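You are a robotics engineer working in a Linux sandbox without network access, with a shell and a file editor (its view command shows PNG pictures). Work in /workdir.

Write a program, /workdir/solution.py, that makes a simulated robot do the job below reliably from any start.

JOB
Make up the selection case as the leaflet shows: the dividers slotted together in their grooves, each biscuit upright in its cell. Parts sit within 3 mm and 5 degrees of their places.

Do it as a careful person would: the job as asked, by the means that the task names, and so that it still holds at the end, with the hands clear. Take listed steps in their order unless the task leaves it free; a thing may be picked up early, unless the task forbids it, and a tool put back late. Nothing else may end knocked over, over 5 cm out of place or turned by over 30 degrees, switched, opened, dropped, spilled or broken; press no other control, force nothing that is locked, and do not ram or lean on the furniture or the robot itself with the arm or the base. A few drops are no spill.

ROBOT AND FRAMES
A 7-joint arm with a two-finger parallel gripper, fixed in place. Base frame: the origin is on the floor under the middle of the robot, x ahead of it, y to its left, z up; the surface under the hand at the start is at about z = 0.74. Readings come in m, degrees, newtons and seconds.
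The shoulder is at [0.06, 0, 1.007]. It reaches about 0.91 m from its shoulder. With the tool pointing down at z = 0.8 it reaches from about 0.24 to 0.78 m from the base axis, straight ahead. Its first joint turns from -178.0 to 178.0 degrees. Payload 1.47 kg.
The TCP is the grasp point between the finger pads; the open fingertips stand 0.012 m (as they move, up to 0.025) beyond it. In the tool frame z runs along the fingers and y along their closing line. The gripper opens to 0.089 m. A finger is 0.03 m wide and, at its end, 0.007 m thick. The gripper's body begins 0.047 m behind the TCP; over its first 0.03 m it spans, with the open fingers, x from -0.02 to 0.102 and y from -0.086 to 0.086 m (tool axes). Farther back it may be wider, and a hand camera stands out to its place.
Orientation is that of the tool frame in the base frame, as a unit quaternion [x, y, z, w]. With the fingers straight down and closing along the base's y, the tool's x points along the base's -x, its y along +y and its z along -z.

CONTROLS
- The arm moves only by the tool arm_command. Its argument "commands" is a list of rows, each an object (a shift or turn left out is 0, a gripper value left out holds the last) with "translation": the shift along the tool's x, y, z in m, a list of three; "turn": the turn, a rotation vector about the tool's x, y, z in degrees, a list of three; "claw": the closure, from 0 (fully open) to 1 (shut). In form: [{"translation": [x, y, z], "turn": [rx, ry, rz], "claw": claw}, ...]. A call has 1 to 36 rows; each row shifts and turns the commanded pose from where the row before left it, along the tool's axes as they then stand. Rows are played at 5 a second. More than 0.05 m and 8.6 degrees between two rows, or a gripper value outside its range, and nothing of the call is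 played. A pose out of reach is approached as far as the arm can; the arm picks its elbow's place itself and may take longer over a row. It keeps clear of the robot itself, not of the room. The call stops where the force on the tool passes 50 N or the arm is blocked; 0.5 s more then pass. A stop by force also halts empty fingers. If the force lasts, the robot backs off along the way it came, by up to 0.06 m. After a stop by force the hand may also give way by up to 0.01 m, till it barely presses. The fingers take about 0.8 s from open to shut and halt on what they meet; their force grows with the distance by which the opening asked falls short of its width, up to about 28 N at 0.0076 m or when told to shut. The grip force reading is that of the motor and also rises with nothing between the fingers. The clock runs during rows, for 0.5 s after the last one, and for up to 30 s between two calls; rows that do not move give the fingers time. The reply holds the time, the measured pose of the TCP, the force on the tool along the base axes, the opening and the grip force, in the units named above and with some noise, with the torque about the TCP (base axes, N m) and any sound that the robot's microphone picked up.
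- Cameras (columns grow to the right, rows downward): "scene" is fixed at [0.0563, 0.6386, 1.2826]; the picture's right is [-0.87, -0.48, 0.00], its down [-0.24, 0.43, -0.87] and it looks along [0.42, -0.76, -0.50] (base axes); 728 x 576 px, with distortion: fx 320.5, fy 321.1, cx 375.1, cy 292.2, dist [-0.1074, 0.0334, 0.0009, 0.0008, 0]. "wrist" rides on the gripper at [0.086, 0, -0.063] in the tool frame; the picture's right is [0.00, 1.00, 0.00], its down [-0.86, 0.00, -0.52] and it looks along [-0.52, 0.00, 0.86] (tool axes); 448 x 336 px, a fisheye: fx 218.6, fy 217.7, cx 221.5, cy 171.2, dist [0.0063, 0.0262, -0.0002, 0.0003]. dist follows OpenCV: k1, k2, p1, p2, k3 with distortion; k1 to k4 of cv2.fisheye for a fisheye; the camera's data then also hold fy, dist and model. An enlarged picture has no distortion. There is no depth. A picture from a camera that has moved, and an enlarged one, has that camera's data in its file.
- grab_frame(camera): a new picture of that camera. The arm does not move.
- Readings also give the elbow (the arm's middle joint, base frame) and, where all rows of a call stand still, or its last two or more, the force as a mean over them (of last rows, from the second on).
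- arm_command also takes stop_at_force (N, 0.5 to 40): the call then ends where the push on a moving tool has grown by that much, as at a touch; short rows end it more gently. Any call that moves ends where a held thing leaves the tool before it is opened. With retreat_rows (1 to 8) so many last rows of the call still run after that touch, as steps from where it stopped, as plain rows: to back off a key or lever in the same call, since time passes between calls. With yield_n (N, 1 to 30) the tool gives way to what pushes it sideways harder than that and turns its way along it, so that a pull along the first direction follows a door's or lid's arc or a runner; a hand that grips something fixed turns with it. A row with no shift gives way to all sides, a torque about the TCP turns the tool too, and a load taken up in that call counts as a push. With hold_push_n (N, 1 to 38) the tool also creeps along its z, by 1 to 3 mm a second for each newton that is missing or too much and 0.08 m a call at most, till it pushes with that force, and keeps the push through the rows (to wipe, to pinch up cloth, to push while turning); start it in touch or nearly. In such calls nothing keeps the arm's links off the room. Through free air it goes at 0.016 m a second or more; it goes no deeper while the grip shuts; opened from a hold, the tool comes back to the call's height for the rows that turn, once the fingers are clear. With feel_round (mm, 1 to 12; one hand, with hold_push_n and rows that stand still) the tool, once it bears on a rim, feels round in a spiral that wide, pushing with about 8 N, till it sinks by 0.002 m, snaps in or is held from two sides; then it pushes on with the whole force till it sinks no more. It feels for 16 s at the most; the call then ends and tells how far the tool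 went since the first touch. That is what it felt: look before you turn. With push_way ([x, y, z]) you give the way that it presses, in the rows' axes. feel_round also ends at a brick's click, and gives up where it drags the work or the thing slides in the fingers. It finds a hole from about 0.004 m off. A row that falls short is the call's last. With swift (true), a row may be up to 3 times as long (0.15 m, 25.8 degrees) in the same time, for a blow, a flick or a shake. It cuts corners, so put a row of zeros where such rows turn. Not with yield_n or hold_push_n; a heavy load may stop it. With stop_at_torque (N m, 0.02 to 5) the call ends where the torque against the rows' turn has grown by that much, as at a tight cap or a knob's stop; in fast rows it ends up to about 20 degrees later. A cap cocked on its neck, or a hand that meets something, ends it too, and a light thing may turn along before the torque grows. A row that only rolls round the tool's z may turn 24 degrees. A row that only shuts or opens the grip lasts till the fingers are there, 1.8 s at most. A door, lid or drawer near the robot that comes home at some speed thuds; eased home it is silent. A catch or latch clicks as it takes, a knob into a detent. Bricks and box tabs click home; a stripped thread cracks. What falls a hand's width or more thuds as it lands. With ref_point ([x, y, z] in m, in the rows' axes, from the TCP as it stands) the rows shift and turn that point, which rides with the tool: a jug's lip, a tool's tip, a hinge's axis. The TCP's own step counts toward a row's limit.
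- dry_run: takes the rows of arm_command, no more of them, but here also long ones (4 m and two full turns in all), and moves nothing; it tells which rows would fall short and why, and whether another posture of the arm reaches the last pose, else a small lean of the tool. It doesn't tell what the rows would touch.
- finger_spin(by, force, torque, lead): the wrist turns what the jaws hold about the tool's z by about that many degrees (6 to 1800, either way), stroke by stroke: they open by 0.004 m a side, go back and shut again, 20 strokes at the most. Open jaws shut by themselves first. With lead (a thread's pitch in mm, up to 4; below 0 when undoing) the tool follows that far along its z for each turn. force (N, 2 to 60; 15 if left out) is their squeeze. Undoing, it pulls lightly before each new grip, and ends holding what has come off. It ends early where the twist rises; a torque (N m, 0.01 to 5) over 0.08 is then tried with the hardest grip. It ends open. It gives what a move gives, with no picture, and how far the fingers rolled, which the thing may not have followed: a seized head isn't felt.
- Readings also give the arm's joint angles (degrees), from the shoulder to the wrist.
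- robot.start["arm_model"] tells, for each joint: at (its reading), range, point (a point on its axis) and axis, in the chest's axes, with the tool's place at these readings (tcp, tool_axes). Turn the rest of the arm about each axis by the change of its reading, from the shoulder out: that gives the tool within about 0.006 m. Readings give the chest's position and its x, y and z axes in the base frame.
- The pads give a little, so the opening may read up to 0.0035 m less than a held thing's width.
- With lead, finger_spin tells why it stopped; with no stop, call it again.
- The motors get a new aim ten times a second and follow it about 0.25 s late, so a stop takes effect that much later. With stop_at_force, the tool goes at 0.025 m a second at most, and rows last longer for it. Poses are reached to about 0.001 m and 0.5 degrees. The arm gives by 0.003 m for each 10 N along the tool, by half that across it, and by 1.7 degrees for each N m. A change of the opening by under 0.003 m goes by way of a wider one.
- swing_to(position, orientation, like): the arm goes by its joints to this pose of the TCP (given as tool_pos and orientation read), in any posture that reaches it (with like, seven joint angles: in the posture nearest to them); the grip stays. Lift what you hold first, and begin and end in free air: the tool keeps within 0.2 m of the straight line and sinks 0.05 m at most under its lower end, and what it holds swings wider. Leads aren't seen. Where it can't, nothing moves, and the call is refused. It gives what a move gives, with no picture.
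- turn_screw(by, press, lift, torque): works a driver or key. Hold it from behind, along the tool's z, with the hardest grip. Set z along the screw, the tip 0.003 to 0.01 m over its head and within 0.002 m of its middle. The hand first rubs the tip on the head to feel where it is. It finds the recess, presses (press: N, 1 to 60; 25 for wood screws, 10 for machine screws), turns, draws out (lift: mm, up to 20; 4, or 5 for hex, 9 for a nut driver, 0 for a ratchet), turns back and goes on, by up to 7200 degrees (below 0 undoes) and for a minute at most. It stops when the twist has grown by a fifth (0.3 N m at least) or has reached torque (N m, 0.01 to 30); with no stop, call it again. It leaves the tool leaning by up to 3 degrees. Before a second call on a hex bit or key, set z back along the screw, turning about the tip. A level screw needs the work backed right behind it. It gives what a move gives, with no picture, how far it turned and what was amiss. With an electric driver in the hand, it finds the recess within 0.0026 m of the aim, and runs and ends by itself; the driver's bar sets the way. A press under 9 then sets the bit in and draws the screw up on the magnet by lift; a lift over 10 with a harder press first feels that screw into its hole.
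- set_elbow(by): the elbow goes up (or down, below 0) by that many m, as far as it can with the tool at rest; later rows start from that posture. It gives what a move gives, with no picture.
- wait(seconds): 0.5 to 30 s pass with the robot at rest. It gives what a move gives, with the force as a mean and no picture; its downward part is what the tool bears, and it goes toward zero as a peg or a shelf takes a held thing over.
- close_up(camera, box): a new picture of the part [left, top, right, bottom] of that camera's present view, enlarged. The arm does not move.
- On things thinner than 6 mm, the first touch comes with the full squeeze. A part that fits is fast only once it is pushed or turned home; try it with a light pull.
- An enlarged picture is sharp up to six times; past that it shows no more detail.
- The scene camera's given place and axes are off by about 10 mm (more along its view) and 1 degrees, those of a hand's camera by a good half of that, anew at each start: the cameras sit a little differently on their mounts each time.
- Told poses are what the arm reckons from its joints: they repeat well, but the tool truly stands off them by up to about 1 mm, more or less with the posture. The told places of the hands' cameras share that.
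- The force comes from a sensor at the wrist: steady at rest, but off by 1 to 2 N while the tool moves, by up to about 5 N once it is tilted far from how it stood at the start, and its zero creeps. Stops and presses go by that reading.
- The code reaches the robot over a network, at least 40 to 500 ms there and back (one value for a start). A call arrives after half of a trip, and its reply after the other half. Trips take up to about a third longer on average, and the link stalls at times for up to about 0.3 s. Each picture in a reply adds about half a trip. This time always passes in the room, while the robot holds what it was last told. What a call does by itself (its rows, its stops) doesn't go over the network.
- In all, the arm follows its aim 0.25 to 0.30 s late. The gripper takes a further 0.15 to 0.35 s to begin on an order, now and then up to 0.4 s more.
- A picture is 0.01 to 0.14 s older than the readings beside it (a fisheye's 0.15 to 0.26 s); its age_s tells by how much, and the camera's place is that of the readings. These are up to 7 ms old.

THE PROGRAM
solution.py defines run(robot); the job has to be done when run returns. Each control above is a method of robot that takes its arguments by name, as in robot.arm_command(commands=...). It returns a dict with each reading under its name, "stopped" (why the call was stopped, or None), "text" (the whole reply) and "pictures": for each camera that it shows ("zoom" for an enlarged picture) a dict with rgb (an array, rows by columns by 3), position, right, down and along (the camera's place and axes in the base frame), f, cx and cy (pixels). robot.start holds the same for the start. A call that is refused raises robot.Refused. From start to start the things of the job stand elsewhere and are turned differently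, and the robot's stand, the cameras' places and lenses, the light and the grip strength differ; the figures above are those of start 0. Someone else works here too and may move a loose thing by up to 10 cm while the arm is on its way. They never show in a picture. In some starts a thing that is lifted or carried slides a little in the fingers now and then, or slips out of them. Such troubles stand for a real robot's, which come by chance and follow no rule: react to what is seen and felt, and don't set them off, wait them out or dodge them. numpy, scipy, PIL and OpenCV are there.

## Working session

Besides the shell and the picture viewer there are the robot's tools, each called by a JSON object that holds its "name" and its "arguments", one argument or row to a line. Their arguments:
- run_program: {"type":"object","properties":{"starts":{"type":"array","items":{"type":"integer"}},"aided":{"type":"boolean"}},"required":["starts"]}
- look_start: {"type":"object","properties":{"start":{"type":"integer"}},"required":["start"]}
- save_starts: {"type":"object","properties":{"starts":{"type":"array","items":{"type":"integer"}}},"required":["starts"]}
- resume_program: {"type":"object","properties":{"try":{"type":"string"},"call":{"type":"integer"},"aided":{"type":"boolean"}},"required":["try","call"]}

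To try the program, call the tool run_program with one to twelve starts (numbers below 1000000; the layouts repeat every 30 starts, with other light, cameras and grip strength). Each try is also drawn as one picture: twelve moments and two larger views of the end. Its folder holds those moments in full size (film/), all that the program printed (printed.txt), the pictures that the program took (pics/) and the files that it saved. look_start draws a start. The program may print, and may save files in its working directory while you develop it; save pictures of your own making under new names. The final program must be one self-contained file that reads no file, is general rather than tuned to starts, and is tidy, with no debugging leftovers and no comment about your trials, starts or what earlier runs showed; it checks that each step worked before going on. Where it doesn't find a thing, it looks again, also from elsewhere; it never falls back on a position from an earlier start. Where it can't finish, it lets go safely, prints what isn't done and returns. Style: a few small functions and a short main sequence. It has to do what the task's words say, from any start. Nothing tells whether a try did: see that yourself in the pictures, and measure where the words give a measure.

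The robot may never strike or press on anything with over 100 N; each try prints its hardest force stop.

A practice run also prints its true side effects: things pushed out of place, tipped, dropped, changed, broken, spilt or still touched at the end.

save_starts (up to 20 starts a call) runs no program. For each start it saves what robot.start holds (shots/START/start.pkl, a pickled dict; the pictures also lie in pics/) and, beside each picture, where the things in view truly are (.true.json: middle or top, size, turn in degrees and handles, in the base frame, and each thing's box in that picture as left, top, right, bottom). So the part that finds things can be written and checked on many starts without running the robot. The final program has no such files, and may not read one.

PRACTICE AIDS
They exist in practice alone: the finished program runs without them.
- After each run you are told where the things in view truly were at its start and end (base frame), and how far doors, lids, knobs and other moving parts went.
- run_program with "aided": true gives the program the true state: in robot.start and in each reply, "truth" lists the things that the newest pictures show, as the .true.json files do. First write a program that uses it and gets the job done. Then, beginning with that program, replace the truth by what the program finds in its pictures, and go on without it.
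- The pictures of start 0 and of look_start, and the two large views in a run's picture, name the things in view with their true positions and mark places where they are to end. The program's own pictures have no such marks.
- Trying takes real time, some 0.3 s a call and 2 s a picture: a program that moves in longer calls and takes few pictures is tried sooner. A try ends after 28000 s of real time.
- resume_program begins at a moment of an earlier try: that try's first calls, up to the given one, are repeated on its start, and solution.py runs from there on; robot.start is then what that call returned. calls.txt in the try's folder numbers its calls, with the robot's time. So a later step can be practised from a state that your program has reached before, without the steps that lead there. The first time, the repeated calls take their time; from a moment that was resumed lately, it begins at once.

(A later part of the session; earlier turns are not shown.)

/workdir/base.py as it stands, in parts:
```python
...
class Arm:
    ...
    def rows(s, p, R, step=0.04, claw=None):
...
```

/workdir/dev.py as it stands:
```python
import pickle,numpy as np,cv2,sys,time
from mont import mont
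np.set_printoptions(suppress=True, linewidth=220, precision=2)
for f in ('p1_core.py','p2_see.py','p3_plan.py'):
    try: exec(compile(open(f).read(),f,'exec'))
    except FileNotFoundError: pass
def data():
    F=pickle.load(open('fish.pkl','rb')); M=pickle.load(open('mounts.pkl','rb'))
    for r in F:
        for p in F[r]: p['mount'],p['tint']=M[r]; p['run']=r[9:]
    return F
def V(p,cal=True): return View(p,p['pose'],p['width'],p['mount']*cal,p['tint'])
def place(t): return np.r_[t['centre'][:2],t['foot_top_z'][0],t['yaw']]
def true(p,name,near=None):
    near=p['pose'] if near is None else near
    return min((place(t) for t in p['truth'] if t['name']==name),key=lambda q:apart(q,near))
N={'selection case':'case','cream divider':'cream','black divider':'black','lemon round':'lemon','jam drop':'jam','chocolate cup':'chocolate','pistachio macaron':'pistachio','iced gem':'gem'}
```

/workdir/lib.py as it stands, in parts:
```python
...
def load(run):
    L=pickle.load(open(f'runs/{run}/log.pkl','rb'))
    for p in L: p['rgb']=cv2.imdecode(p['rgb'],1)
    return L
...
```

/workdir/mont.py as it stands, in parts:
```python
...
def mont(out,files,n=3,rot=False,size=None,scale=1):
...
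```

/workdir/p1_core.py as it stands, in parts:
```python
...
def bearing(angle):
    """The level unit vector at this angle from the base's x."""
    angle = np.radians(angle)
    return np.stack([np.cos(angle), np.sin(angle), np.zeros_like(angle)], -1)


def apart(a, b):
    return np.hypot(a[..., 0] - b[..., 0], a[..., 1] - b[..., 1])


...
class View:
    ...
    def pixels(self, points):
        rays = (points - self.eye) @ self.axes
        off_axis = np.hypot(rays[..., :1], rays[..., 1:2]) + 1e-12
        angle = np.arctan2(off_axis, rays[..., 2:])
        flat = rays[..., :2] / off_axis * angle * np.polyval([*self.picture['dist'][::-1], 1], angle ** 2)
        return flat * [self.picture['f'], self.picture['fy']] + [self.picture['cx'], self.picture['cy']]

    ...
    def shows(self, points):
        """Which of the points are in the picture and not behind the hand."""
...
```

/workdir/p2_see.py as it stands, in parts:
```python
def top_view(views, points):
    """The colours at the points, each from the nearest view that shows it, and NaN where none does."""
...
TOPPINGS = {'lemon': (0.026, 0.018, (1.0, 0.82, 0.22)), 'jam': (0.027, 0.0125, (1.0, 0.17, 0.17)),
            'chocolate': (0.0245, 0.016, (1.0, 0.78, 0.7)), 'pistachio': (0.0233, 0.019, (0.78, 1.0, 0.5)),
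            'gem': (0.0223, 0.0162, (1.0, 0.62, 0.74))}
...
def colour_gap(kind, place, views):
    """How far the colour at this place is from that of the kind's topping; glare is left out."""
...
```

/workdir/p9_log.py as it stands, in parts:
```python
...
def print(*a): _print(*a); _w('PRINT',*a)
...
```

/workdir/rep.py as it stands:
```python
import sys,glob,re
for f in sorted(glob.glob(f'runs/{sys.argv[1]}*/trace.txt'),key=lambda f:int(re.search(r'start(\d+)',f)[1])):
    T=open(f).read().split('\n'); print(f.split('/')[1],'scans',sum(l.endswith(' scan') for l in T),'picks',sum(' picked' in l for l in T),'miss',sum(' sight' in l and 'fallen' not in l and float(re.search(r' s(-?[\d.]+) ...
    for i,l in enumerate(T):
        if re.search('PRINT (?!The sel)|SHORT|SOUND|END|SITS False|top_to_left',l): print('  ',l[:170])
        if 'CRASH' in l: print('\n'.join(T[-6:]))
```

{"name": "run_program", "arguments": {
  "starts": [30,31,33,35,36,37,38,39,40,44,46,48],
  "aided": true
}}

```text
start 30: the program ran to its end; ended at 657 s after 385 calls; force stops 0; side effects: none; picture: runs/012_start30/film.png
truly, at the start (base frame, m): selection case middle [0.597, 0.047, 0.755], turned -98.0 degrees; cream divider middle [0.568, 0.287, 0.76], turned -66.0 degrees; cream divider middle [0.605, 0.303, 0.76], turned -66.0 degrees; black divider middle [0.641, 0.319, 0.76], turned -66.0 degrees; black divider middle [0.678, 0.335, 0.76], turned -66.0 degrees; iced gem middle [0.652, -0.277, 0.757], turned 69.0 degrees; chocolate cup middle [0.36, 0.091, 0.754], turned -144.0 degrees; pistachio macaron middle [0.786, -0.192, 0.754], turned 39.0 degrees; jam drop middle [0.329, -0.243, 0.754], turned 66.0 degrees; lemon round middle [0.82, -0.29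, 0.754], turned -80.0 degrees; jam drop middle [0.529, -0.131, 0.757], turned -56.0 degrees; pistachio macaron middle [0.687, -0.13, 0.757], turned -33.0 degrees; chocolate cup middle [0.402, -0.166, 0.754], turned 4.0 degrees; iced gem middle [0.412, -0.012, 0.754], turned 157.0 degrees; baking tray middle [0.593, -0.202, 0.744], turned -90.0 degrees
truly, at the end (base frame, m): selection case middle [0.596, 0.046, 0.755], turned -98.0 degrees; cream divider middle [0.627, 0.042, 0.758], turned -98.0 degrees; cream divider middle [0.565, 0.051, 0.758], turned -98.0 degrees; black divider middle [0.592, 0.015, 0.758], turned -8.0 degrees; black divider middle [0.6, 0.077, 0.758], turned -8.0 degrees; iced gem middle [0.648, -0.025, 0.759], turned 62.0 degrees; chocolate cup middle [0.658, 0.038, 0.759], turned -153.0 degrees; pistachio macaron middle [0.666, 0.099, 0.759], turned 99.0 degrees; jam drop middle [0.587, -0.013, 0.759], turned 58.0 degrees; lemon round middle [0.596, 0.046, 0.759], turned -87.0 degrees; jam drop middle [0.604, 0.107, 0.759], turned -63.0 degrees; pistachio macaron middle [0.526, -0.006, 0.759], turned -42.0 degrees; chocolate cup middle [0.535, 0.054, 0.759], turned -3.0 degrees; iced gem middle [0.543, 0.116, 0.759], turned 149.0 degrees; baking tray middle [0.593, -0.202, 0.744], turned -90.0 degrees; selection leaflet middle [0.868, 0.122, 0.873], turned -91.0 degrees
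Part(kind='gem', along=1, across=1, turn=0): the fingers did not get hold of it
The selection case is made up.

start 31: the program ran to its end; ended at 702 s after 410 calls; force stops 0; side effects: none; picture: runs/012_start31/film.png
truly, at the start (base frame, m): selection case middle [0.594, 0.262, 0.755], turned -94.0 degrees; cream divider middle [0.533, 0.494, 0.76], turned -97.0 degrees; cream divider middle [0.572, 0.489, 0.76], turned -97.0 degrees; black divider middle [0.612, 0.484, 0.76], turned -97.0 degrees; black divider middle [0.652, 0.48, 0.76], turned -97.0 degrees; iced gem middle [0.428, 0.309, 0.754], turned 7.0 degrees; chocolate cup middle [0.356, 0.217, 0.754], turned -145.0 degrees; pistachio macaron middle [0.508, 0.075, 0.757], turned 169.0 degrees; jam drop middle [0.587, -0.146, 0.754], turned -158.0 degrees; lemon round middle [0.729, -0.124, 0.754], turned 49.0 degrees; jam drop middle [0.374, 0.059, 0.754], turned -135.0 degrees; pistachio macaron middle [0.764, -0.036, 0.754], turned 180.0 degrees; chocolate cup middle [0.434, -0.073, 0.754], turned -74.0 degrees; iced gem middle [0.607, 0.052, 0.757], turned 152.0 degrees; baking tray middle [0.593, -0.002, 0.744], turned -90.0 degrees
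truly, at the end (base frame, m): selection case middle [0.593, 0.262, 0.755], turned -94.0 degrees; cream divider middle [0.625, 0.26, 0.758], turned -94.0 degrees; cream divider middle [0.562, 0.264, 0.758], turned -94.0 degrees; black divider middle [0.591, 0.231, 0.758], turned 176.0 degrees; black divider middle [0.595, 0.293, 0.758], turned 176.0 degrees; iced gem middle [0.65, 0.196, 0.759], turned 5.0 degrees; chocolate cup middle [0.532, 0.267, 0.759], turned -150.0 degrees; pistachio macaron middle [0.658, 0.319, 0.759], turned 165.0 degrees; jam drop middle [0.597, 0.323, 0.759], turned -165.0 degrees; lemon round middle [0.593, 0.262, 0.759], turned 47.0 degrees; jam drop middle [0.589, 0.2, 0.759], turned -139.0 degrees; pistachio macaron middle [0.764, -0.036, 0.754], turned 180.0 degrees; chocolate cup middle [0.655, 0.259, 0.759], turned -79.0 degrees; iced gem middle [0.536, 0.327, 0.759], turned 143.0 degrees; baking tray middle [0.593, -0.002, 0.744], turned -90.0 degrees; selection leaflet middle [0.834, 0.222, 0.873], turned -92.0 degrees
Part(kind='jam', along=1, across=0, turn=0): stopped in row 9: the held thing left the tool; the commanded pose is now the measured one
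Part(kind='lemon', along=0, across=0, turn=0): the fingers did not get hold of it
Part(kind='lemon', along=0, across=0, turn=0): the fingers did not get hold of it
The selection case is made up.

start 33: the program ran to its end; ended at 667 s after 375 calls; force stops 0; side effects: none; picture: runs/012_start33/film.png
truly, at the start (base frame, m): selection case middle [0.52, 0.055, 0.755], turned -79.0 degrees; cream divider middle [0.585, 0.308, 0.76], turned -103.0 degrees; cream divider middle [0.624, 0.299, 0.76], turned -103.0 degrees; black divider middle [0.663, 0.29, 0.76], turned -103.0 degrees; black divider middle [0.702, 0.281, 0.76], turned -103.0 degrees; iced gem middle [0.594, -0.185, 0.757], turned 3.0 degrees; chocolate cup middle [0.52, -0.132, 0.757], turned 127.0 degrees; pistachio macaron middle [0.671, -0.114, 0.757], turned -133.0 degrees; jam drop middle [0.804, -0.248, 0.754], turned -8.0 degrees; lemon round middle [0.546, -0.256, 0.757], turned -115.0 degrees; jam drop middle [0.689, -0.026, 0.754], turned -131.0 degrees; pistachio macaron middle [0.575, -0.338, 0.754], turned 118.0 degrees; chocolate cup middle [0.365, -0.284, 0.754], turned 36.0 degrees; iced gem middle [0.397, -0.108, 0.754], turned 75.0 degrees; baking tray middle [0.593, -0.202, 0.744], turned -90.0 degrees
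truly, at the end (base frame, m): selection case middle [0.519, 0.054, 0.755], turned -80.0 degrees; cream divider middle [0.488, 0.048, 0.758], turned -79.0 degrees; cream divider middle [0.55, 0.06, 0.758], turned -79.0 degrees; black divider middle [0.525, 0.024, 0.758], turned -169.0 degrees; black divider middle [0.514, 0.084, 0.758], turned -169.0 degrees; iced gem middle [0.593, 0.004, 0.759], turned 13.0 degrees; chocolate cup middle [0.459, 0.042, 0.759], turned 135.0 degrees; pistachio macaron middle [0.57, 0.126, 0.759], turned -96.0 degrees; jam drop middle [0.507, 0.115, 0.759], turned -77.0 degrees; lemon round middle [0.519, 0.054, 0.759], turned -46.0 degrees; jam drop middle [0.531, -0.005, 0.759], turned -120.0 degrees; pistachio macaron middle [0.575, -0.338, 0.754], turned 118.0 degrees; chocolate cup middle [0.58, 0.066, 0.759], turned 46.0 degrees; iced gem middle [0.397, -0.108, 0.754], turned 75.0 degrees; baking tray middle [0.593, -0.202, 0.744], turned -90.0 degrees; selection leaflet middle [0.869, 0.041, 0.873], turned -88.0 degrees
The selection case is made up.

start 35: the program ran to its end; ended at 189 s after 101 calls; force stops 0; side effects: none; picture: runs/012_start35/film.png
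truly, at the start (base frame, m): selection case middle [0.596, 0.208, 0.755], turned -90.0 degrees; cream divider middle [0.469, 0.462, 0.76], turned -97.0 degrees; cream divider middle [0.508, 0.457, 0.76], turned -97.0 degrees; black divider middle [0.548, 0.452, 0.76], turned -97.0 degrees; black divider middle [0.588, 0.448, 0.76], turned -97.0 degrees; iced gem middle [0.439, 0.187, 0.754], turned 117.0 degrees; chocolate cup middle [0.331, 0.026, 0.754], turned 0.0 degrees; pistachio macaron middle [0.851, -0.171, 0.754], turned -107.0 degrees; jam drop middle [0.563, -0.135, 0.757], turned -44.0 degrees; lemon round middle [0.69, -0.106, 0.757], turned -84.0 degrees; jam drop middle [0.364, 0.123, 0.754], turned 131.0 degrees; pistachio macaron middle [0.669, 0.03, 0.757], turned 11.0 degrees; chocolate cup middle [0.521, -0.009, 0.757], turned 5.0 degrees; iced gem middle [0.419, -0.05, 0.754], turned 12.0 degrees; divider rack middle [0.528, 0.455, 0.748], turned -97.0 degrees; fuse cap middle [0.528, 0.611, 0.751], turned 90.0 degrees
truly, at the end (base frame, m): selection case middle [0.596, 0.208, 0.755], turned -90.0 degrees; cream divider middle [0.469, 0.462, 0.76], turned -97.0 degrees; cream divider middle [0.566, 0.207, 0.758], turned -90.0 degrees; black divider middle [0.549, 0.452, 0.76], turned -97.0 degrees; black divider middle [0.588, 0.448, 0.76], turned -97.0 degrees; iced gem middle [0.439, 0.187, 0.754], turned 117.0 degrees; chocolate cup middle [0.331, 0.026, 0.754], turned 0.0 degrees; pistachio macaron middle [0.851, -0.171, 0.754], turned -107.0 degrees; jam drop middle [0.563, -0.135, 0.757], turned -44.0 degrees; lemon round middle [0.69, -0.106, 0.757], turned -84.0 degrees; jam drop middle [0.364, 0.123, 0.754], turned 131.0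 degrees; pistachio macaron middle [0.669, 0.03, 0.757], turned 11.0 degrees; chocolate cup middle [0.521, -0.009, 0.757], turned 5.0 degrees; iced gem middle [0.419, -0.05, 0.754], turned 12.0 degrees; baking tray middle [0.594, -0.045, 0.744], turned -90.0 degrees; selection leaflet middle [0.841, 0.189, 0.873], turned -86.0 degrees
Part(kind='cream', along=0, across=0.5, turn=0): the fingers did not get hold of it
Part(kind='cream', along=0, across=-0.5, turn=0): it is not to be found within reach
Stopped: the biscuits cannot go in without the dividers
Not done: Part(kind='cream', along=0, across=-0.5, turn=0), Part(kind='black', along=0.5, across=0, turn=90), Part(kind='black', along=-0.5, across=0, turn=90), Part(kind='lemon', along=0, across=0, turn=0), Part(kind='jam', along=-1, across=0, turn=0), Part(kind='jam', along=1, across=0, turn=0), Part(kind='chocolate', along=0, across=1, turn=0), Part(kind='chocolate', along=0, across=-1, turn=0), Part(kind='pistachio', along=-1, across=1, turn=0), Part(kind='pistachio', along=1, across=-1, turn=0), Part(kind='gem', along=1, across=1, turn=0), Part(kind='gem', along=-1, across=-1, turn=0)

start 36: the program ran to its end; ended at 468 s after 297 calls; force stops 0; side effects: none; picture: runs/012_start36/film.png
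truly, at the start (base frame, m): selection case middle [0.504, 0.156, 0.755], turned -90.0 degrees; cream divider middle [0.552, 0.373, 0.76], turned -71.0 degrees; cream divider middle [0.589, 0.386, 0.76], turned -71.0 degrees; black divider middle [0.627, 0.399, 0.76], turned -71.0 degrees; black divider middle [0.665, 0.412, 0.76], turned -71.0 degrees; iced gem middle [0.86, -0.156, 0.754], turned 12.0 degrees; chocolate cup middle [0.676, 0.221, 0.754], turned 126.0 degrees; pistachio macaron middle [0.672, -0.164, 0.757], turned 44.0 degrees; jam drop middle [0.532, -0.108, 0.757], turned -142.0 degrees; lemon round middle [0.777, -0.128, 0.754], turned 124.0 degrees; jam drop middle [0.406, -0.119, 0.754], turned -163.0 degrees; pistachio macaron middle [0.431, -0.216, 0.754], turned -114.0 degrees; chocolate cup middle [0.614, -0.236, 0.754], turned 159.0 degrees; iced gem middle [0.396, -0.047, 0.754], turned -14.0 degrees
truly, at the end (base frame, m): selection case middle [0.505, 0.157, 0.755], turned -90.0 degrees; cream divider middle [0.536, 0.156, 0.758], turned -90.0 degrees; cream divider middle [0.473, 0.157, 0.758], turned -90.0 degrees; black divider middle [0.505, 0.187, 0.758], turned 180.0 degrees; black divider middle [0.505, 0.126, 0.758], turned 180.0 degrees; iced gem middle [0.567, 0.094, 0.759], turned 73.0 degrees; chocolate cup middle [0.442, 0.158, 0.759], turned 125.0 degrees; pistachio macaron middle [0.441, 0.095, 0.759], turned 44.0 degrees; jam drop middle [0.505, 0.218, 0.759], turned -144.0 degrees; lemon round middle [0.505, 0.156, 0.759], turned -156.0 degrees; jam drop middle [0.504, 0.094, 0.759], turned -164.0 degrees; pistachio macaron middle [0.567, 0.217, 0.759], turned -114.0 degrees; chocolate cup middle [0.568,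 0.157, 0.759], turned 159.0 degrees; iced gem middle [0.442, 0.219, 0.759], turned -13.0 degrees; baking tray middle [0.593, -0.102, 0.744], turned -90.0 degrees; selection leaflet middle [0.863, 0.167, 0.873], turned -93.0 degrees
The selection case is made up.

start 37: the program ran to its end; ended at 467 s after 310 calls; force stops 0; side effects: none; picture: runs/012_start37/film.png
truly, at the start (base frame, m): selection case middle [0.63, 0.256, 0.755], turned -87.0 degrees; cream divider middle [0.422, 0.475, 0.76], turned -70.0 degrees; cream divider middle [0.459, 0.489, 0.76], turned -70.0 degrees; black divider middle [0.497, 0.503, 0.76], turned -70.0 degrees; black divider middle [0.534, 0.517, 0.76], turned -70.0 degrees; iced gem middle [0.527, 0.069, 0.757], turned 131.0 degrees; chocolate cup middle [0.343, 0.077, 0.754], turned 148.0 degrees; pistachio macaron middle [0.59, 0.002, 0.757], turned -96.0 degrees; jam drop middle [0.561, -0.077, 0.757], turned -150.0 degrees; lemon round middle [0.809, -0.048, 0.754], turned 48.0 degrees; jam drop middle [0.407, -0.048, 0.754], turned -66.0 degrees; pistachio macaron middle [0.38, 0.184, 0.754], turned 172.0 degrees; chocolate cup middle [0.604, 0.062, 0.757], turned 90.0 degrees; iced gem middle [0.657, -0.038, 0.757], turned -98.0 degrees; baking tray middle [0.593, -0.002, 0.744], turned -90.0 degrees
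truly, at the end (base frame, m): selection case middle [0.63, 0.256, 0.755], turned -87.0 degrees; cream divider middle [0.662, 0.258, 0.758], turned -87.0 degrees; cream divider middle [0.599, 0.255, 0.758], turned -87.0 degrees; black divider middle [0.629, 0.287, 0.758], turned 3.0 degrees; black divider middle [0.632, 0.225, 0.758], turned -177.0 degrees; iced gem middle [0.566, 0.314, 0.759], turned 133.0 degrees; chocolate cup middle [0.693, 0.259, 0.759], turned 149.0 degrees; pistachio macaron middle [0.571, 0.191, 0.759], turned -96.0 degrees; jam drop middle [0.505, 0.007, 0.757], turned -42.0 degrees; lemon round middle [0.631, 0.256, 0.759], turned 122.0 degrees; jam drop middle [0.633, 0.193, 0.759], turned -63.0 degrees; pistachio macaron middle [0.69, 0.321, 0.759], turned 172.0 degrees; chocolate cup middle [0.57, 0.253, 0.759], turned 94.0 degrees; iced gem middle [0.696, 0.197, 0.759], turned -97.0 degrees; baking tray middle [0.593, -0.002, 0.744], turned -90.0 degrees
Part(kind='jam', along=1, across=0, turn=0): the fingers did not get hold of it
Part(kind='jam', along=1, across=0, turn=0): stopped in row 8: the held thing left the tool; the commanded pose is now the measured one
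Part(kind='jam', along=1, across=0, turn=0): it is not to be found within reach
Not done: Part(kind='jam', along=1, across=0, turn=0)

start 38: the program ran to its end; ended at 573 s after 330 calls; force stops 0; side effects: none; picture: runs/012_start38/film.png
truly, at the start (base frame, m): selection case middle [0.499, 0.166, 0.755], turned -1.0 degrees; cream divider middle [0.572, 0.399, 0.76], turned -87.0 degrees; cream divider middle [0.612, 0.401, 0.76], turned -87.0 degrees; black divider middle [0.652, 0.402, 0.76], turned -87.0 degrees; black divider middle [0.692, 0.404, 0.76], turned -87.0 degrees; iced gem middle [0.361, -0.14, 0.754], turned 45.0 degrees; chocolate cup middle [0.576, -0.174, 0.757], turned -10.0 degrees; pistachio macaron middle [0.668, -0.053, 0.757], turned -175.0 degrees; jam drop middle [0.642, -0.179, 0.757], turned -66.0 degrees; lemon round middle [0.766, -0.235, 0.754], turned -168.0 degrees; jam drop middle [0.676, 0.105, 0.754], turned 20.0 degrees; pistachio macaron middle [0.552, -0.107, 0.757], turned 165.0 degrees; chocolate cup middle [0.44, -0.203, 0.754], turned 61.0 degrees; iced gem middle [0.817, -0.169, 0.754], turned -87.0 degrees
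truly, at the end (base frame, m): selection case middle [0.495, 0.166, 0.755], turned -1.0 degrees; cream divider middle [0.496, 0.197, 0.758], turned 179.0 degrees; cream divider middle [0.495, 0.135, 0.758], turned 179.0 degrees; black divider middle [0.464, 0.166, 0.758], turned -91.0 degrees; black divider middle [0.526, 0.165, 0.758], turned -91.0 degrees; iced gem middle [0.432, 0.105, 0.759], turned 43.0 degrees; chocolate cup middle [0.496, 0.227, 0.759], turned -12.0 degrees; pistachio macaron middle [0.556, 0.102, 0.759], turned -175.0 degrees; jam drop middle [0.557, 0.164, 0.759], turned -67.0 degrees; lemon round middle [0.497, 0.167, 0.759], turned -107.0 degrees; jam drop middle [0.434, 0.168, 0.759], turned 18.0 degrees; pistachio macaron middle [0.435, 0.228, 0.759], turned 165.0 degrees; chocolate cup middle [0.493, 0.105, 0.759], turned 58.0 degrees; iced gem middle [0.559, 0.227, 0.759], turned -10.0 degrees; baking tray middle [0.593, -0.102, 0.744], turned -90.0 degrees; selection leaflet middle [0.863, 0.155, 0.873], turned -89.0 degrees
The selection case is made up.

start 39: the program ran to its end; ended at 505 s after 300 calls; force stops 0; side effects: none; picture: runs/012_start39/film.png
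truly, at the start (base frame, m): selection case middle [0.596, 0.163, 0.755], turned -96.0 degrees; cream divider middle [0.497, 0.385, 0.76], turned -80.0 degrees; cream divider middle [0.537, 0.391, 0.76], turned -80.0 degrees; black divider middle [0.576, 0.398, 0.76], turned -80.0 degrees; black divider middle [0.616, 0.405, 0.76], turned -80.0 degrees; iced gem middle [0.592, -0.176, 0.757], turned 99.0 degrees; chocolate cup middle [0.314, -0.107, 0.754], turned 136.0 degrees; pistachio macaron middle [0.533, -0.183, 0.757], turned 80.0 degrees; jam drop middle [0.762, -0.122, 0.754], turned 81.0 degrees; lemon round middle [0.87, -0.127, 0.754], turned -36.0 degrees; jam drop middle [0.408, 0.099, 0.754], turned -31.0 degrees; pistachio macaron middle [0.566, -0.08, 0.757], turned 44.0 degrees; chocolate cup middle [0.382, -0.001, 0.754], turned 41.0 degrees; iced gem middle [0.666, -0.032, 0.757], turned 26.0 degrees; divider rack middle [0.556, 0.395, 0.748], turned -80.0 degrees; baking tray middle [0.593, -0.102, 0.744], turned -90.0 degrees
truly, at the end (base frame, m): selection case middle [0.596, 0.163, 0.755], turned -96.0 degrees; cream divider middle [0.627, 0.16, 0.758], turned -96.0 degrees; cream divider middle [0.565, 0.165, 0.758], turned -96.0 degrees; black divider middle [0.593, 0.132, 0.758], turned -5.0 degrees; black divider middle [0.599, 0.194, 0.758], turned 175.0 degrees; iced gem middle [0.54, 0.231, 0.759], turned 95.0 degrees; chocolate cup middle [0.656, 0.157, 0.759], turned 132.0 degrees; pistachio macaron middle [0.528, 0.106, 0.759], turned 116.0 degrees; jam drop middle [0.59, 0.101, 0.759], turned 96.0 degrees; lemon round middle [0.597, 0.163, 0.759], turned 19.0 degrees; jam drop middle [0.602, 0.223, 0.759], turned -36.0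 degrees; pistachio macaron middle [0.665, 0.218, 0.759], turned 38.0 degrees; chocolate cup middle [0.535, 0.168, 0.759], turned 35.0 degrees; iced gem middle [0.651, 0.095, 0.759], turned 22.0 degrees; baking tray middle [0.593, -0.102, 0.744], turned -90.0 degrees; selection leaflet middle [0.855, 0.179, 0.873], turned -84.0 degrees
The selection case is made up.

start 40: the program ran to its end; ended at 690 s after 462 calls; force stops 0; side effects: none; picture: runs/012_start40/film.png
truly, at the start (base frame, m): selection case middle [0.592, 0.099, 0.755], turned 101.0 degrees; cream divider middle [0.487, 0.351, 0.76], turned -88.0 degrees; cream divider middle [0.527, 0.352, 0.76], turned -88.0 degrees; black divider middle [0.567, 0.354, 0.76], turned -88.0 degrees; black divider middle [0.607, 0.355, 0.76], turned -88.0 degrees; iced gem middle [0.718, -0.212, 0.757], turned -40.0 degrees; chocolate cup middle [0.763, 0.074, 0.754], turned -22.0 degrees; pistachio macaron middle [0.631, -0.108, 0.757], turned 44.0 degrees; jam drop middle [0.615, -0.288, 0.754], turned 171.0 degrees; lemon round middle [0.421, -0.158, 0.754], turned -13.0 degrees; jam drop middle [0.901, -0.215, 0.754], turned -26.0 degrees; pistachio macaron middle [0.446, -0.26, 0.754], turned 57.0 degrees; chocolate cup middle [0.401, -0.008, 0.754], turned 121.0 degrees; iced gem middle [0.547, -0.104, 0.757], turned 50.0 degrees; baking tray middle [0.643, -0.152, 0.744], turned -90.0 degrees
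truly, at the end (base frame, m): selection case middle [0.592, 0.1, 0.755], turned 101.0 degrees; cream divider middle [0.623, 0.106, 0.758], turned -79.0 degrees; cream divider middle [0.562, 0.094, 0.758], turned -79.0 degrees; black divider middle [0.587, 0.13, 0.758], turned 11.0 degrees; black divider middle [0.598, 0.069, 0.758], turned -169.0 degrees; iced gem middle [0.718, -0.212, 0.757], turned -40.0 degrees; chocolate cup middle [0.52, 0.148, 0.759], turned -11.0 degrees; pistachio macaron middle [0.544, 0.028, 0.759], turned 55.0 degrees; jam drop middle [0.604, 0.039, 0.759], turned -179.0 degrees; lemon round middle [0.591, 0.1, 0.759], turned 59.0 degrees; jam drop middle [0.581, 0.16, 0.759], turned 45.0 degrees; pistachio macaron middle [0.643, 0.171, 0.759], turned 67.0 degrees; chocolate cup middle [0.532, 0.088, 0.759], turned 134.0 degrees; iced gem middle [0.667, 0.05, 0.759], turned 63.0 degrees; baking tray middle [0.643, -0.152, 0.744], turned -90.0 degrees; divider rack middle [0.547, 0.353, 0.748], turned -88.0 degrees
Part(kind='gem', along=1, across=1, turn=0): the fingers did not get hold of it
The selection case is made up.

start 44: the program ran to its end; ended at 526 s after 345 calls; force stops 0; side effects: none; picture: runs/012_start44/film.png
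truly, at the start (base frame, m): selection case middle [0.693, 0.096, 0.755], turned -97.0 degrees; cream divider middle [0.627, 0.319, 0.76], turned -88.0 degrees; cream divider middle [0.667, 0.32, 0.76], turned -88.0 degrees; black divider middle [0.707, 0.322, 0.76], turned -88.0 degrees; black divider middle [0.747, 0.323, 0.76], turned -88.0 degrees; iced gem middle [0.899, -0.18, 0.754], turned 89.0 degrees; chocolate cup middle [0.611, -0.14, 0.757], turned 105.0 degrees; pistachio macaron middle [0.865, -0.248, 0.754], turned 30.0 degrees; jam drop middle [0.47, 0.022, 0.754], turned 151.0 degrees; lemon round middle [0.693, -0.162, 0.757], turned -96.0 degrees; jam drop middle [0.458, -0.051, 0.754], turned 10.0 degrees; pistachio macaron middle [0.499, -0.253, 0.754], turned -156.0 degrees; chocolate cup middle [0.509, 0.136, 0.754], turned -12.0 degrees; iced gem middle [0.766, -0.082, 0.757], turned 26.0 degrees; baking tray middle [0.693, -0.152, 0.744], turned -90.0 degrees
truly, at the end (base frame, m): selection case middle [0.693, 0.096, 0.755], turned -97.0 degrees; cream divider middle [0.662, 0.1, 0.758], turned -97.0 degrees; cream divider middle [0.724, 0.092, 0.758], turned -97.0 degrees; black divider middle [0.69, 0.066, 0.758], turned 173.0 degrees; black divider middle [0.697, 0.127, 0.758], turned 173.0 degrees; iced gem middle [0.747, 0.028, 0.759], turned 83.0 degrees; chocolate cup middle [0.633, 0.104, 0.759], turned 96.0 degrees; pistachio macaron middle [0.763, 0.149, 0.759], turned 115.0 degrees; jam drop middle [0.701, 0.159, 0.759], turned 142.0 degrees; lemon round middle [0.694, 0.096, 0.759], turned -105.0 degrees; jam drop middle [0.686, 0.036, 0.759], turned 4.0 degrees; pistachio macaron middle [0.625, 0.043, 0.759], turned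 -163.0 degrees; chocolate cup middle [0.756, 0.089, 0.759], turned 71.0 degrees; iced gem middle [0.641, 0.167, 0.759], turned 19.0 degrees; baking tray middle [0.693, -0.152, 0.744], turned -90.0 degrees
The selection case is made up.

start 46: the program ran to its end; ended at 579 s after 373 calls; force stops 0; side effects: none; picture: runs/012_start46/film.png
truly, at the start (base frame, m): selection case middle [0.514, 0.248, 0.755], turned -96.0 degrees; cream divider middle [0.451, 0.538, 0.76], turned -109.0 degrees; cream divider middle [0.488, 0.525, 0.76], turned -109.0 degrees; black divider middle [0.526, 0.512, 0.76], turned -109.0 degrees; black divider middle [0.564, 0.499, 0.76], turned -109.0 degrees; iced gem middle [0.4, -0.061, 0.754], turned 72.0 degrees; chocolate cup middle [0.579, 0.083, 0.757], turned -109.0 degrees; pistachio macaron middle [0.676, 0.052, 0.757], turned -141.0 degrees; jam drop middle [0.367, 0.06, 0.754], turned -114.0 degrees; lemon round middle [0.577, -0.139, 0.754], turned 32.0 degrees; jam drop middle [0.663, 0.144, 0.754], turned 83.0 degrees; pistachio macaron middle [0.566, -0.014, 0.757], turned -49.0 degrees; chocolate cup middle [0.437, 0.08, 0.754], turned 133.0 degrees; iced gem middle [0.676, 0.304, 0.754], turned 158.0 degrees; divider rack middle [0.507, 0.519, 0.748], turned -109.0 degrees; baking tray middle [0.593, -0.002, 0.744], turned -90.0 degrees
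truly, at the end (base frame, m): selection case middle [0.515, 0.248, 0.755], turned -96.0 degrees; cream divider middle [0.545, 0.245, 0.758], turned -96.0 degrees; cream divider middle [0.483, 0.251, 0.758], turned -96.0 degrees; black divider middle [0.518, 0.279, 0.758], turned 175.0 degrees; black divider middle [0.512, 0.217, 0.758], turned 174.0 degrees; iced gem middle [0.57, 0.18, 0.759], turned 66.0 degrees; chocolate cup middle [0.454, 0.254, 0.759], turned -114.0 degrees; pistachio macaron middle [0.583, 0.304, 0.759], turned -148.0 degrees; jam drop middle [0.521, 0.308, 0.759], turned -120.0 degrees; lemon round middle [0.514, 0.248, 0.759], turned 28.0 degrees; jam drop middle [0.508, 0.186, 0.759], turned 73.0 degrees; pistachio macaron middle [0.566, -0.014, 0.757], turned -49.0 degrees; chocolate cup middle [0.577, 0.242, 0.759], turned 127.0 degrees; iced gem middle [0.46, 0.315, 0.759], turned 153.0 degrees; baking tray middle [0.593, -0.002, 0.744], turned -90.0 degrees
Part(kind='cream', along=0, across=0.5, turn=0): the fingers did not get hold of it
Part(kind='jam', along=-1, across=0, turn=0): stopped in row 5: the held thing left the tool; the commanded pose is now the measured one
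Part(kind='lemon', along=0, across=0, turn=0): the fingers did not get hold of it
The selection case is made up.

start 48: the program ran to its end; ended at 515 s after 305 calls; force stops 0; side effects: none; picture: runs/012_start48/film.png
truly, at the start (base frame, m): selection case middle [0.732, 0.205, 0.755], turned -2.0 degrees; cream divider middle [0.504, 0.419, 0.76], turned -61.0 degrees; cream divider middle [0.539, 0.438, 0.76], turned -61.0 degrees; black divider middle [0.574, 0.458, 0.76], turned -61.0 degrees; black divider middle [0.609, 0.477, 0.76], turned -61.0 degrees; iced gem middle [0.67, -0.129, 0.757], turned 1.0 degrees; chocolate cup middle [0.687, 0.013, 0.757], turned -65.0 degrees; pistachio macaron middle [0.463, -0.1, 0.754], turned 55.0 degrees; jam drop middle [0.487, -0.185, 0.754], turned -81.0 degrees; lemon round middle [0.732, -0.055, 0.757], turned 64.0 degrees; jam drop middle [0.667, -0.187, 0.754], turned 81.0 degrees; pistachio macaron middle [0.451, 0.059, 0.754], turned 164.0 degrees; chocolate cup middle [0.466, 0.187, 0.754], turned -15.0 degrees; iced gem middle [0.766, 0.018, 0.757], turned 26.0 degrees; baking tray middle [0.693, -0.052, 0.744], turned -90.0 degrees
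truly, at the end (base frame, m): selection case middle [0.73, 0.206, 0.755], turned -2.0 degrees; cream divider middle [0.731, 0.237, 0.758], turned -2.0 degrees; cream divider middle [0.729, 0.175, 0.758], turned -2.0 degrees; black divider middle [0.699, 0.207, 0.758], turned -92.0 degrees; black divider middle [0.761, 0.205, 0.758], turned -92.0 degrees; iced gem middle [0.666, 0.145, 0.759], turned 0.0 degrees; chocolate cup middle [0.731, 0.269, 0.759], turned -66.0 degrees; pistachio macaron middle [0.791, 0.143, 0.759], turned -36.0 degrees; jam drop middle [0.487, -0.185, 0.754], turned -81.0 degrees; lemon round middle [0.73, 0.206, 0.759], turned 62.0 degrees; jam drop middle [0.667, 0.207, 0.759], turned 79.0 degrees; pistachio macaron middle [0.669, 0.27, 0.759], turned 164.0 degrees; chocolate cup middle [0.728, 0.144, 0.759], turned -15.0 degrees; iced gem middle [0.795, 0.267, 0.759], turned 103.0 degrees; baking tray middle [0.693, -0.052, 0.744], turned -90.0 degrees
Part(kind='jam', along=1, across=0, turn=0): it is not to be found within reach
Not done: Part(kind='jam', along=1, across=0, turn=0)
```

```bash
cd /workdir && python3 rep.py 012 | cut -c1-130 | sed "s/Part(kind=//; s/along=//; s/across=//; s/, turn=[0-9]*)//"
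```

```text
012_start30 scans 4 picks 17 miss 0
    497.9   SITS False gem [-1.3 -1.6 -0.2] s0.29
    524.4   SITS False gem [-2.6  0.  -1.2] s0.29
    536.8 PRINT 'gem', 1, 1: the fingers did not get hold of it
    556.1   SITS False gem [-2.  -0.6 -1. ] s0.29
    625.1   SITS False pistachio [-2.5  0.4  0. ] s0.31
    629.6   SITS False pistachio [-3.3 -0.2  2.3] s0.34
    656.0 END [0.7 0.4 0.4 0.4 0.  2.4 0.7 0.7 0.9 0.8 0.2 0.2 1.2] tilt 0.0 cpu 29
012_start31 scans 8 picks 15 miss 5
    263.6 PRINT 'jam', 1, 0: stopped in row 9: the held thing left the tool; the commanded pose is
    521.2   SITS False lemon [0.2 3.1 0. ] s0.04
    571.6 PRINT 'lemon', 0, 0: the fingers did not get hold of it
    625.9 PRINT 'lemon', 0, 0: the fingers did not get hold of it
    701.2 END [  0.2   1.1   0.2   0.2   0.    0.4   0.9   1.1   1.3 174.1   1.3   1.3   0.6] tilt 0.0 cpu 35
012_start33 scans 5 picks 15 miss 4
    563.8   SITS False lemon [0.2 2.4 0. ] s0.02
    563.8   SITS False chocolate [ 6.8 10.7  0. ] s-0.05
    666.4 END [  0.8   0.8   0.7   0.8   0.    2.4   1.2   1.6   1.2 175.9   0.7 177.    2.2] tilt 0.0 cpu 27
012_start35 scans 4 picks 1 miss 10
     49.9 PRINT 'cream', 0, 0.5: the fingers did not get hold of it
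    130.7   top_to_left [ 0.579   0.5078  0.77   82.8   ]
    185.0 PRINT 'cream', 0, -0.5: it is not to be found within reach
    185.0 PRINT Stopped: the biscuits cannot go in without the dividers
    188.3 PRINT Not done: 'cream', 0, -0.5, Part(kind='black', along=0.5, across=0, turn=90), Part
    188.3 END [  1.4  61.  209.2 271.1 327.8 233.2 274.7 217.4 256.6 178.  240.3 126.3 222.9] tilt 0.0 cpu 35
012_start36 scans 1 picks 14 miss 0
    467.5 END [1.  1.  1.  0.  1.  1.4 1.  1.4 1.  2.  2.  1.  1. ] tilt 0.0 cpu 19
012_start37 scans 4 picks 13 miss 0
    224.2 PRINT 'jam', 1, 0: the fingers did not get hold of it
    255.1 PRINT 'jam', 1, 0: stopped in row 8: the held thing left the tool; the commanded pose is
    278.2 PRINT 'jam', 1, 0: it is not to be found within reach
    467.3 PRINT Not done: 'jam', 1, 0
    467.3 END [  0.6   1.1   0.6   0.4   1.    1.1 125.1   1.9   1.1   0.4   1.3   1.3   0.9] tilt 0.0 cpu 27
012_start38 scans 2 picks 15 miss 1
     98.0   SITS False cream [18.2  0.5  1.8] s0.30
    124.3   SITS False cream [ 5.7 -0.6  3.9] s0.18
    572.2 END [0.5 0.5 0.5 0.5 2.2 1.4 0.9 1.  1.4 1.4 0.9 0.9 0.1] tilt 1.0 cpu 27
012_start39 scans 1 picks 14 miss 0
    504.5 END [1.3 0.3 0.3 0.3 1.  0.6 1.7 1.6 1.7 1.8 0.9 0.8 0.2] tilt 0.0 cpu 19
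012_start40 scans 8 picks 17 miss 14
    453.3 PRINT 'gem', 1, 1: the fingers did not get hold of it
    532.9   SITS False chocolate [ 7.4 10.7  0. ] s-0.04
    532.9   SITS False chocolate [ -8.8 -10.5   0. ] s-0.01
    532.9   SITS False gem [-0.5  0.4  0. ] s0.14
    689.9 END [  0.4   0.6   1.    0.6   1.    0.2   1.2   0.9 123.2   1.2   2.6 177.8   2.5] tilt 0.0 cpu 35
012_start44 scans 1 picks 17 miss 0
    220.3   SITS False jam [ 2.3 -0.9  1.6] s0.46
    409.6   SITS False pistachio [-2.1 -0.3  2.6] s0.34
    525.4 END [0.3 0.3 0.3 1.1 1.  1.6 1.5 1.6 1.6 1.5 1.3 2.7 1.1] tilt 1.0 cpu 19
012_start46 scans 5 picks 14 miss 1
     48.9 PRINT 'cream', 0, 0.5: the fingers did not get hold of it
    238.4 PRINT 'jam', -1, 0: stopped in row 5: the held thing left the tool; the commanded pose i
    500.3   SITS False lemon [-0.6  4.6  0. ] s0.03
    534.7 PRINT 'lemon', 0, 0: the fingers did not get hold of it
    578.6 END [  1.2   0.9   0.3   0.3   1.    0.6   1.7   0.8   0.6 175.8   0.8   1.2   0.2] tilt 0.0 cpu 35
012_start48 scans 4 picks 13 miss 1
    259.1 PRINT 'jam', 1, 0: it is not to be found within reach
    347.4   SITS False chocolate [ 2.  -0.8 -0.3] s0.53
    515.1 PRINT Not done: 'jam', 1, 0
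    515.1 END [  0.1   0.1   0.1   0.1   0.    1.6 125.    1.6   0.2   1.2   1.6   1.5   1.2] tilt 0.0 cpu 29
```

```bash
cd /workdir && grep -A28 "INSTALL ('pistachio', -1" runs/012_start33/trace.txt | cut -c1-150; echo; sed -n 6,22p runs/012_start35/trace.txt | cut -c1-150
```

```text
 368.3 INSTALL ('pistachio', -1, 1, 0)
 372.8   sight 51 pistachio [ 0.6708 -0.1138  0.742   0.    ] s0.40 err [-0.2  0.2 -2. ] dyaw -0.0 tilt 0
 375.4   measure 52 install pistachio [ 0.671  -0.1142  0.7445  0.    ] s0.09 err [37.  41.8  0.5] dyaw -0.0 tilt 0
 375.4 scan
 392.0   measure 56 scan case [ 0.5194  0.0551  0.74   10.45  ] s0.25 err [0.4 1.1 0. ] dyaw 89.4 tilt 0
 392.0 loose pis(0.52,0.06)0.59 pis(0.63,-0.16)0.56 pis(0.57,-0.34)0.56 pis(0.45,0.09)0.12 gem(0.59,-0.19)0.55 gem(0.40,-0.11)0.53 gem(0.53,-0.01)0.39
 400.0   sight 57 pistachio [0.5195 0.0532 0.742  0.    ] s0.45 err [-114.5  209.2   -2. ] dyaw -0.0 tilt 0
 402.2   measure 58 install case [  0.5188   0.0544   0.74   100.45  ] s0.48 err [-0.2  0.4  0. ] dyaw -0.6 tilt 0
 402.2   measure 58 install pistachio [0.5193 0.053  0.7453 0.    ] s0.33 err [-114.7  209.     1.3] dyaw -0.0 tilt 0
 408.7    lower [0.2 0.9 4.1] [-0.3, -0.3, 0.7]
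 413.5   picked [  0.5192   0.0555   0.7922 100.7122  -0.0756  -0.8068] 0.036 8.8
 415.6   measure 59 install case [  0.5189   0.0547   0.74   100.6   ] s0.42 err [-0.1  0.7  0. ] dyaw -0.4 tilt 0
 422.5    lower [ 0.4  0.2 -0.6] [-0.3, -0.2, 0.1]
 427.8   sight 60 pistachio [  0.4697  -0.0169   0.746  100.6   ] s0.31 err [-164.3  139.1    2. ] dyaw 0.0 tilt 0
 430.0   measure 61 install case [  0.519    0.0542   0.74   100.7   ] s0.50 err [0.  0.2 0. ] dyaw -0.3 tilt 0
 430.0   measure 61 install pistachio [  0.4701  -0.0175   0.745  100.6   ] s0.35 err [-163.9  138.5    1. ] dyaw 0.0 tilt 0
 430.0   SITS True pistachio [ 0.6 -0.6 -1. ] s0.35
 430.0 INSTALL ('pistachio', 1, -1, 0)
 434.9   sight 62 pistachio [ 0.6345 -0.1563  0.742   0.    ] s0.47 err [ 0.5 -0.3 -2. ] dyaw -0.0 tilt 0
 437.3   measure 63 install pistachio [ 0.6347 -0.1563  0.7435  0.    ] s0.32 err [ 0.7 -0.3 -0.5] dyaw -0.0 tilt 0
 443.9    lower [-0.1 -0.2  0.2] [0.1, -0.2, -0.1]
 447.3   picked [ 0.6347 -0.1565  0.7831 60.0007 -0.397   0.2292] 0.04 14.3
 450.5   measure 64 install case [  0.5189   0.0539   0.74   100.5   ] s0.35 err [-0.1 -0.1  0. ] dyaw -0.5 tilt 0
 457.4    lower [ 0.5  0.1 -0.9] [0.1, -0.2, 0.1]
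 463.0   sight 65 pistachio [  0.5701   0.1259   0.746  100.5   ] s0.47 err [ 0.1 -0.1  0. ] dyaw 0.0 tilt 0
 465.2   measure 66 install case [  0.5195   0.0543   0.74   100.5   ] s0.39 err [0.5 0.3 0. ] dyaw 0.5 tilt 0
 465.2   measure 66 install pistachio [  0.57     0.1262   0.7471 100.5   ] s0.36 err [0.  0.2 1.1] dyaw 0.0 tilt 0
 465.2   SITS True pistachio [-0.5 -0.8  1.1] s0.36
 465.2 INSTALL ('gem', 1, 1, 0)

  22.1   measure 5  case [0.5958 0.2073 0.74   0.45  ] s0.20 err [-0.2 -0.7  0. ] dyaw -89.6 tilt 0
  22.1 loose cre(0.51,0.46)0.48 cre(0.47,0.46)0.44 cre(0.69,0.34)0.20 cre(0.85,-0.20)0.17 bla(0.59,0.45)0.48 bla(0.55,0.45)0.48 bla(0.65,-0.24)0.43 bl
  22.1 INSTALL ('cream', 0, 0.5, 0)
  37.9   sight 6 cream [ 0.5086  0.4586  0.77   83.3   ] s0.30 err [ 0.6  1.6 22. ] dyaw 0.3 tilt 0
  37.9   sight 6 fallen cream [ 0.4976  0.4458  0.755  82.95  ] s0.04 err [-10.4 -11.2   7. ] dyaw -0.1 tilt 0
  39.7   measure 7 install cream [ 0.5083  0.4561  0.7683 83.3   ] s0.22 err [ 0.3 -0.9 20.3] dyaw 0.3 tilt 0
  45.3    lower [ 0.  -0.1 -0.1] [-0.1, 0.2, 0.1]
  49.9 PRINT Part(kind='cream', along=0, across=0.5, turn=0): the fingers did not get hold of it
  49.9 scan
  60.2   measure 11 scan case [0.5957 0.2073 0.74   0.05  ] s0.21 err [-0.3 -0.7  0. ] dyaw -89.9 tilt 0
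  60.2 loose cre(0.51,0.46)0.48 cre(0.47,0.46)0.43 cre(0.69,0.34)0.19 cre(0.57,0.24)0.17 bla(0.55,0.45)0.48 bla(0.59,0.44)0.47 bla(0.65,-0.24)0.42 bla
  73.1   sight 12 cream [ 0.508   0.4541  0.748  83.3   ] s0.22 err [-0.  -2.9  0. ] dyaw 0.3 tilt 0
  73.1   sight 12 fallen cream [ 0.4984  0.4569  0.77   83.3   ] s0.06 err [-9.6 -0.1 22. ] dyaw 0.3 tilt 0
  74.9   measure 13 install cream [ 0.5083  0.4568  0.7478 83.3   ] s0.39 err [ 0.3 -0.2 -0.2] dyaw 0.3 tilt 0
  80.5    lower [ 0.9  0.3 -0.4] [0.0, 0.7, -0.1]
  83.6   picked [ 0.5092  0.4571  0.7793 83.3527  0.0094 -0.1618] 0.004 26.0
  86.7   measure 14 install case [ 0.5962  0.2077  0.74   90.4   ] s0.44 err [ 0.2 -0.3  0. ] dyaw 0.4 tilt 0
```

```bash
cd /workdir && cat >> dev.py <<'E'
def logs(*pre):
    import glob
    from lib import load
    out={}
    for q in pre:
        for d in sorted(glob.glob(f'runs/{q}*')):
            r=d[5:]; out[r]=load(r)
            for i,p in enumerate(out[r]): p['mount'],p['tint']=out[r][-1]['mount'],out[r][-1]['tint']; p['run']=r; p['i']=i
    return out
def truths(p,kind): return [place(t) for t in p['truth'] if N.get(t['name'])==kind]
def scans(L):
    S=[p for p in L if p['tag'].endswith('scan')]; return [S[i:i+4] for i in range(0,len(S)-3,4)]
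def bgr(p): return p['rgb'][...,::-1].copy()
def crop(p,c,R=30,k=3,pts=()):
    v=V(p); c=v.pixels(c).round().astype(int)
    im=cv2.resize(cv2.getRectSubPix(bgr(p),(2*R+1,2*R+1),(float(c[0]),float(c[1]))),None,fx=k,fy=k,interpolation=cv2.INTER_CUBIC)
    for q in (v.pixels(pts) if len(pts) else ()): cv2.circle(im,tuple(((q-c+R+0.5)*k-0.5).round().astype(int)),1,(255,0,0),-1)
    return im
E
cat > t_col.py <<'E'
from dev import *
D=logs('012'); rows=[]
def col(kind,pl,views):
    h,r,_=TOPPINGS[kind]
    disc=np.multiply.outer(np.linspace(0.2,0.8,5)*r,bearing(np.arange(0,360,20))).reshape(-1,3)
    return top_view(views,pl[:3]+disc+h*Z)
for r,L in D.items():
    sets=[(S,'s') for S in scans(L)]+[([p],'c') for p in L if p['tag']=='/install' and p['width']>0.042]
    for S,tag in sets:
        views=[V(p) for p in S]
        for k in TOPPINGS:
            for t in {tuple(t) for p in S for t in truths(p,k)}:
                t=np.array(t)
                if tag=='c' and not 0.05<apart(t,S[0]['pose'])<0.08: continue
                c=col(k,t,views)
                if np.isfinite(c).all():
                    j=np.argmin([apart(t,v.eye)+9*(not v.shows(t[None,:3])[0]) for v in views])
                    rows.append((r,tag,k,c,colour_gap(k,t,views),crop(S[j],t[:3]+0.025*Z,18 if tag=='s' else 36,2 if tag=='s' else 1)))
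pickle.dump(rows,open('col.pkl','wb')); print(len(rows))
ims=[]
for k in TOPPINGS:
    R=sorted([x for x in rows if x[2]==k],key=lambda x:-x[4]); print(k,len(R),np.percentile([x[4] for x in R],[50,90,99,100]))
    ims+=[x[5] for x in R[:40:3]]+[x[5] for x in R[40::len(R)//6]][:5]
mont('pics/m.png',ims,19)
E
python3 t_col.py
```

```text
905
lemon 153 [0.05 0.23 0.43 0.6 ]
jam 230 [0.04 0.23 0.69 0.74]
chocolate 206 [0.08 0.29 0.43 0.45]
pistachio 159 [0.05 0.07 0.09 0.09]
gem 157 [0.03 0.07 0.12 0.19]
```

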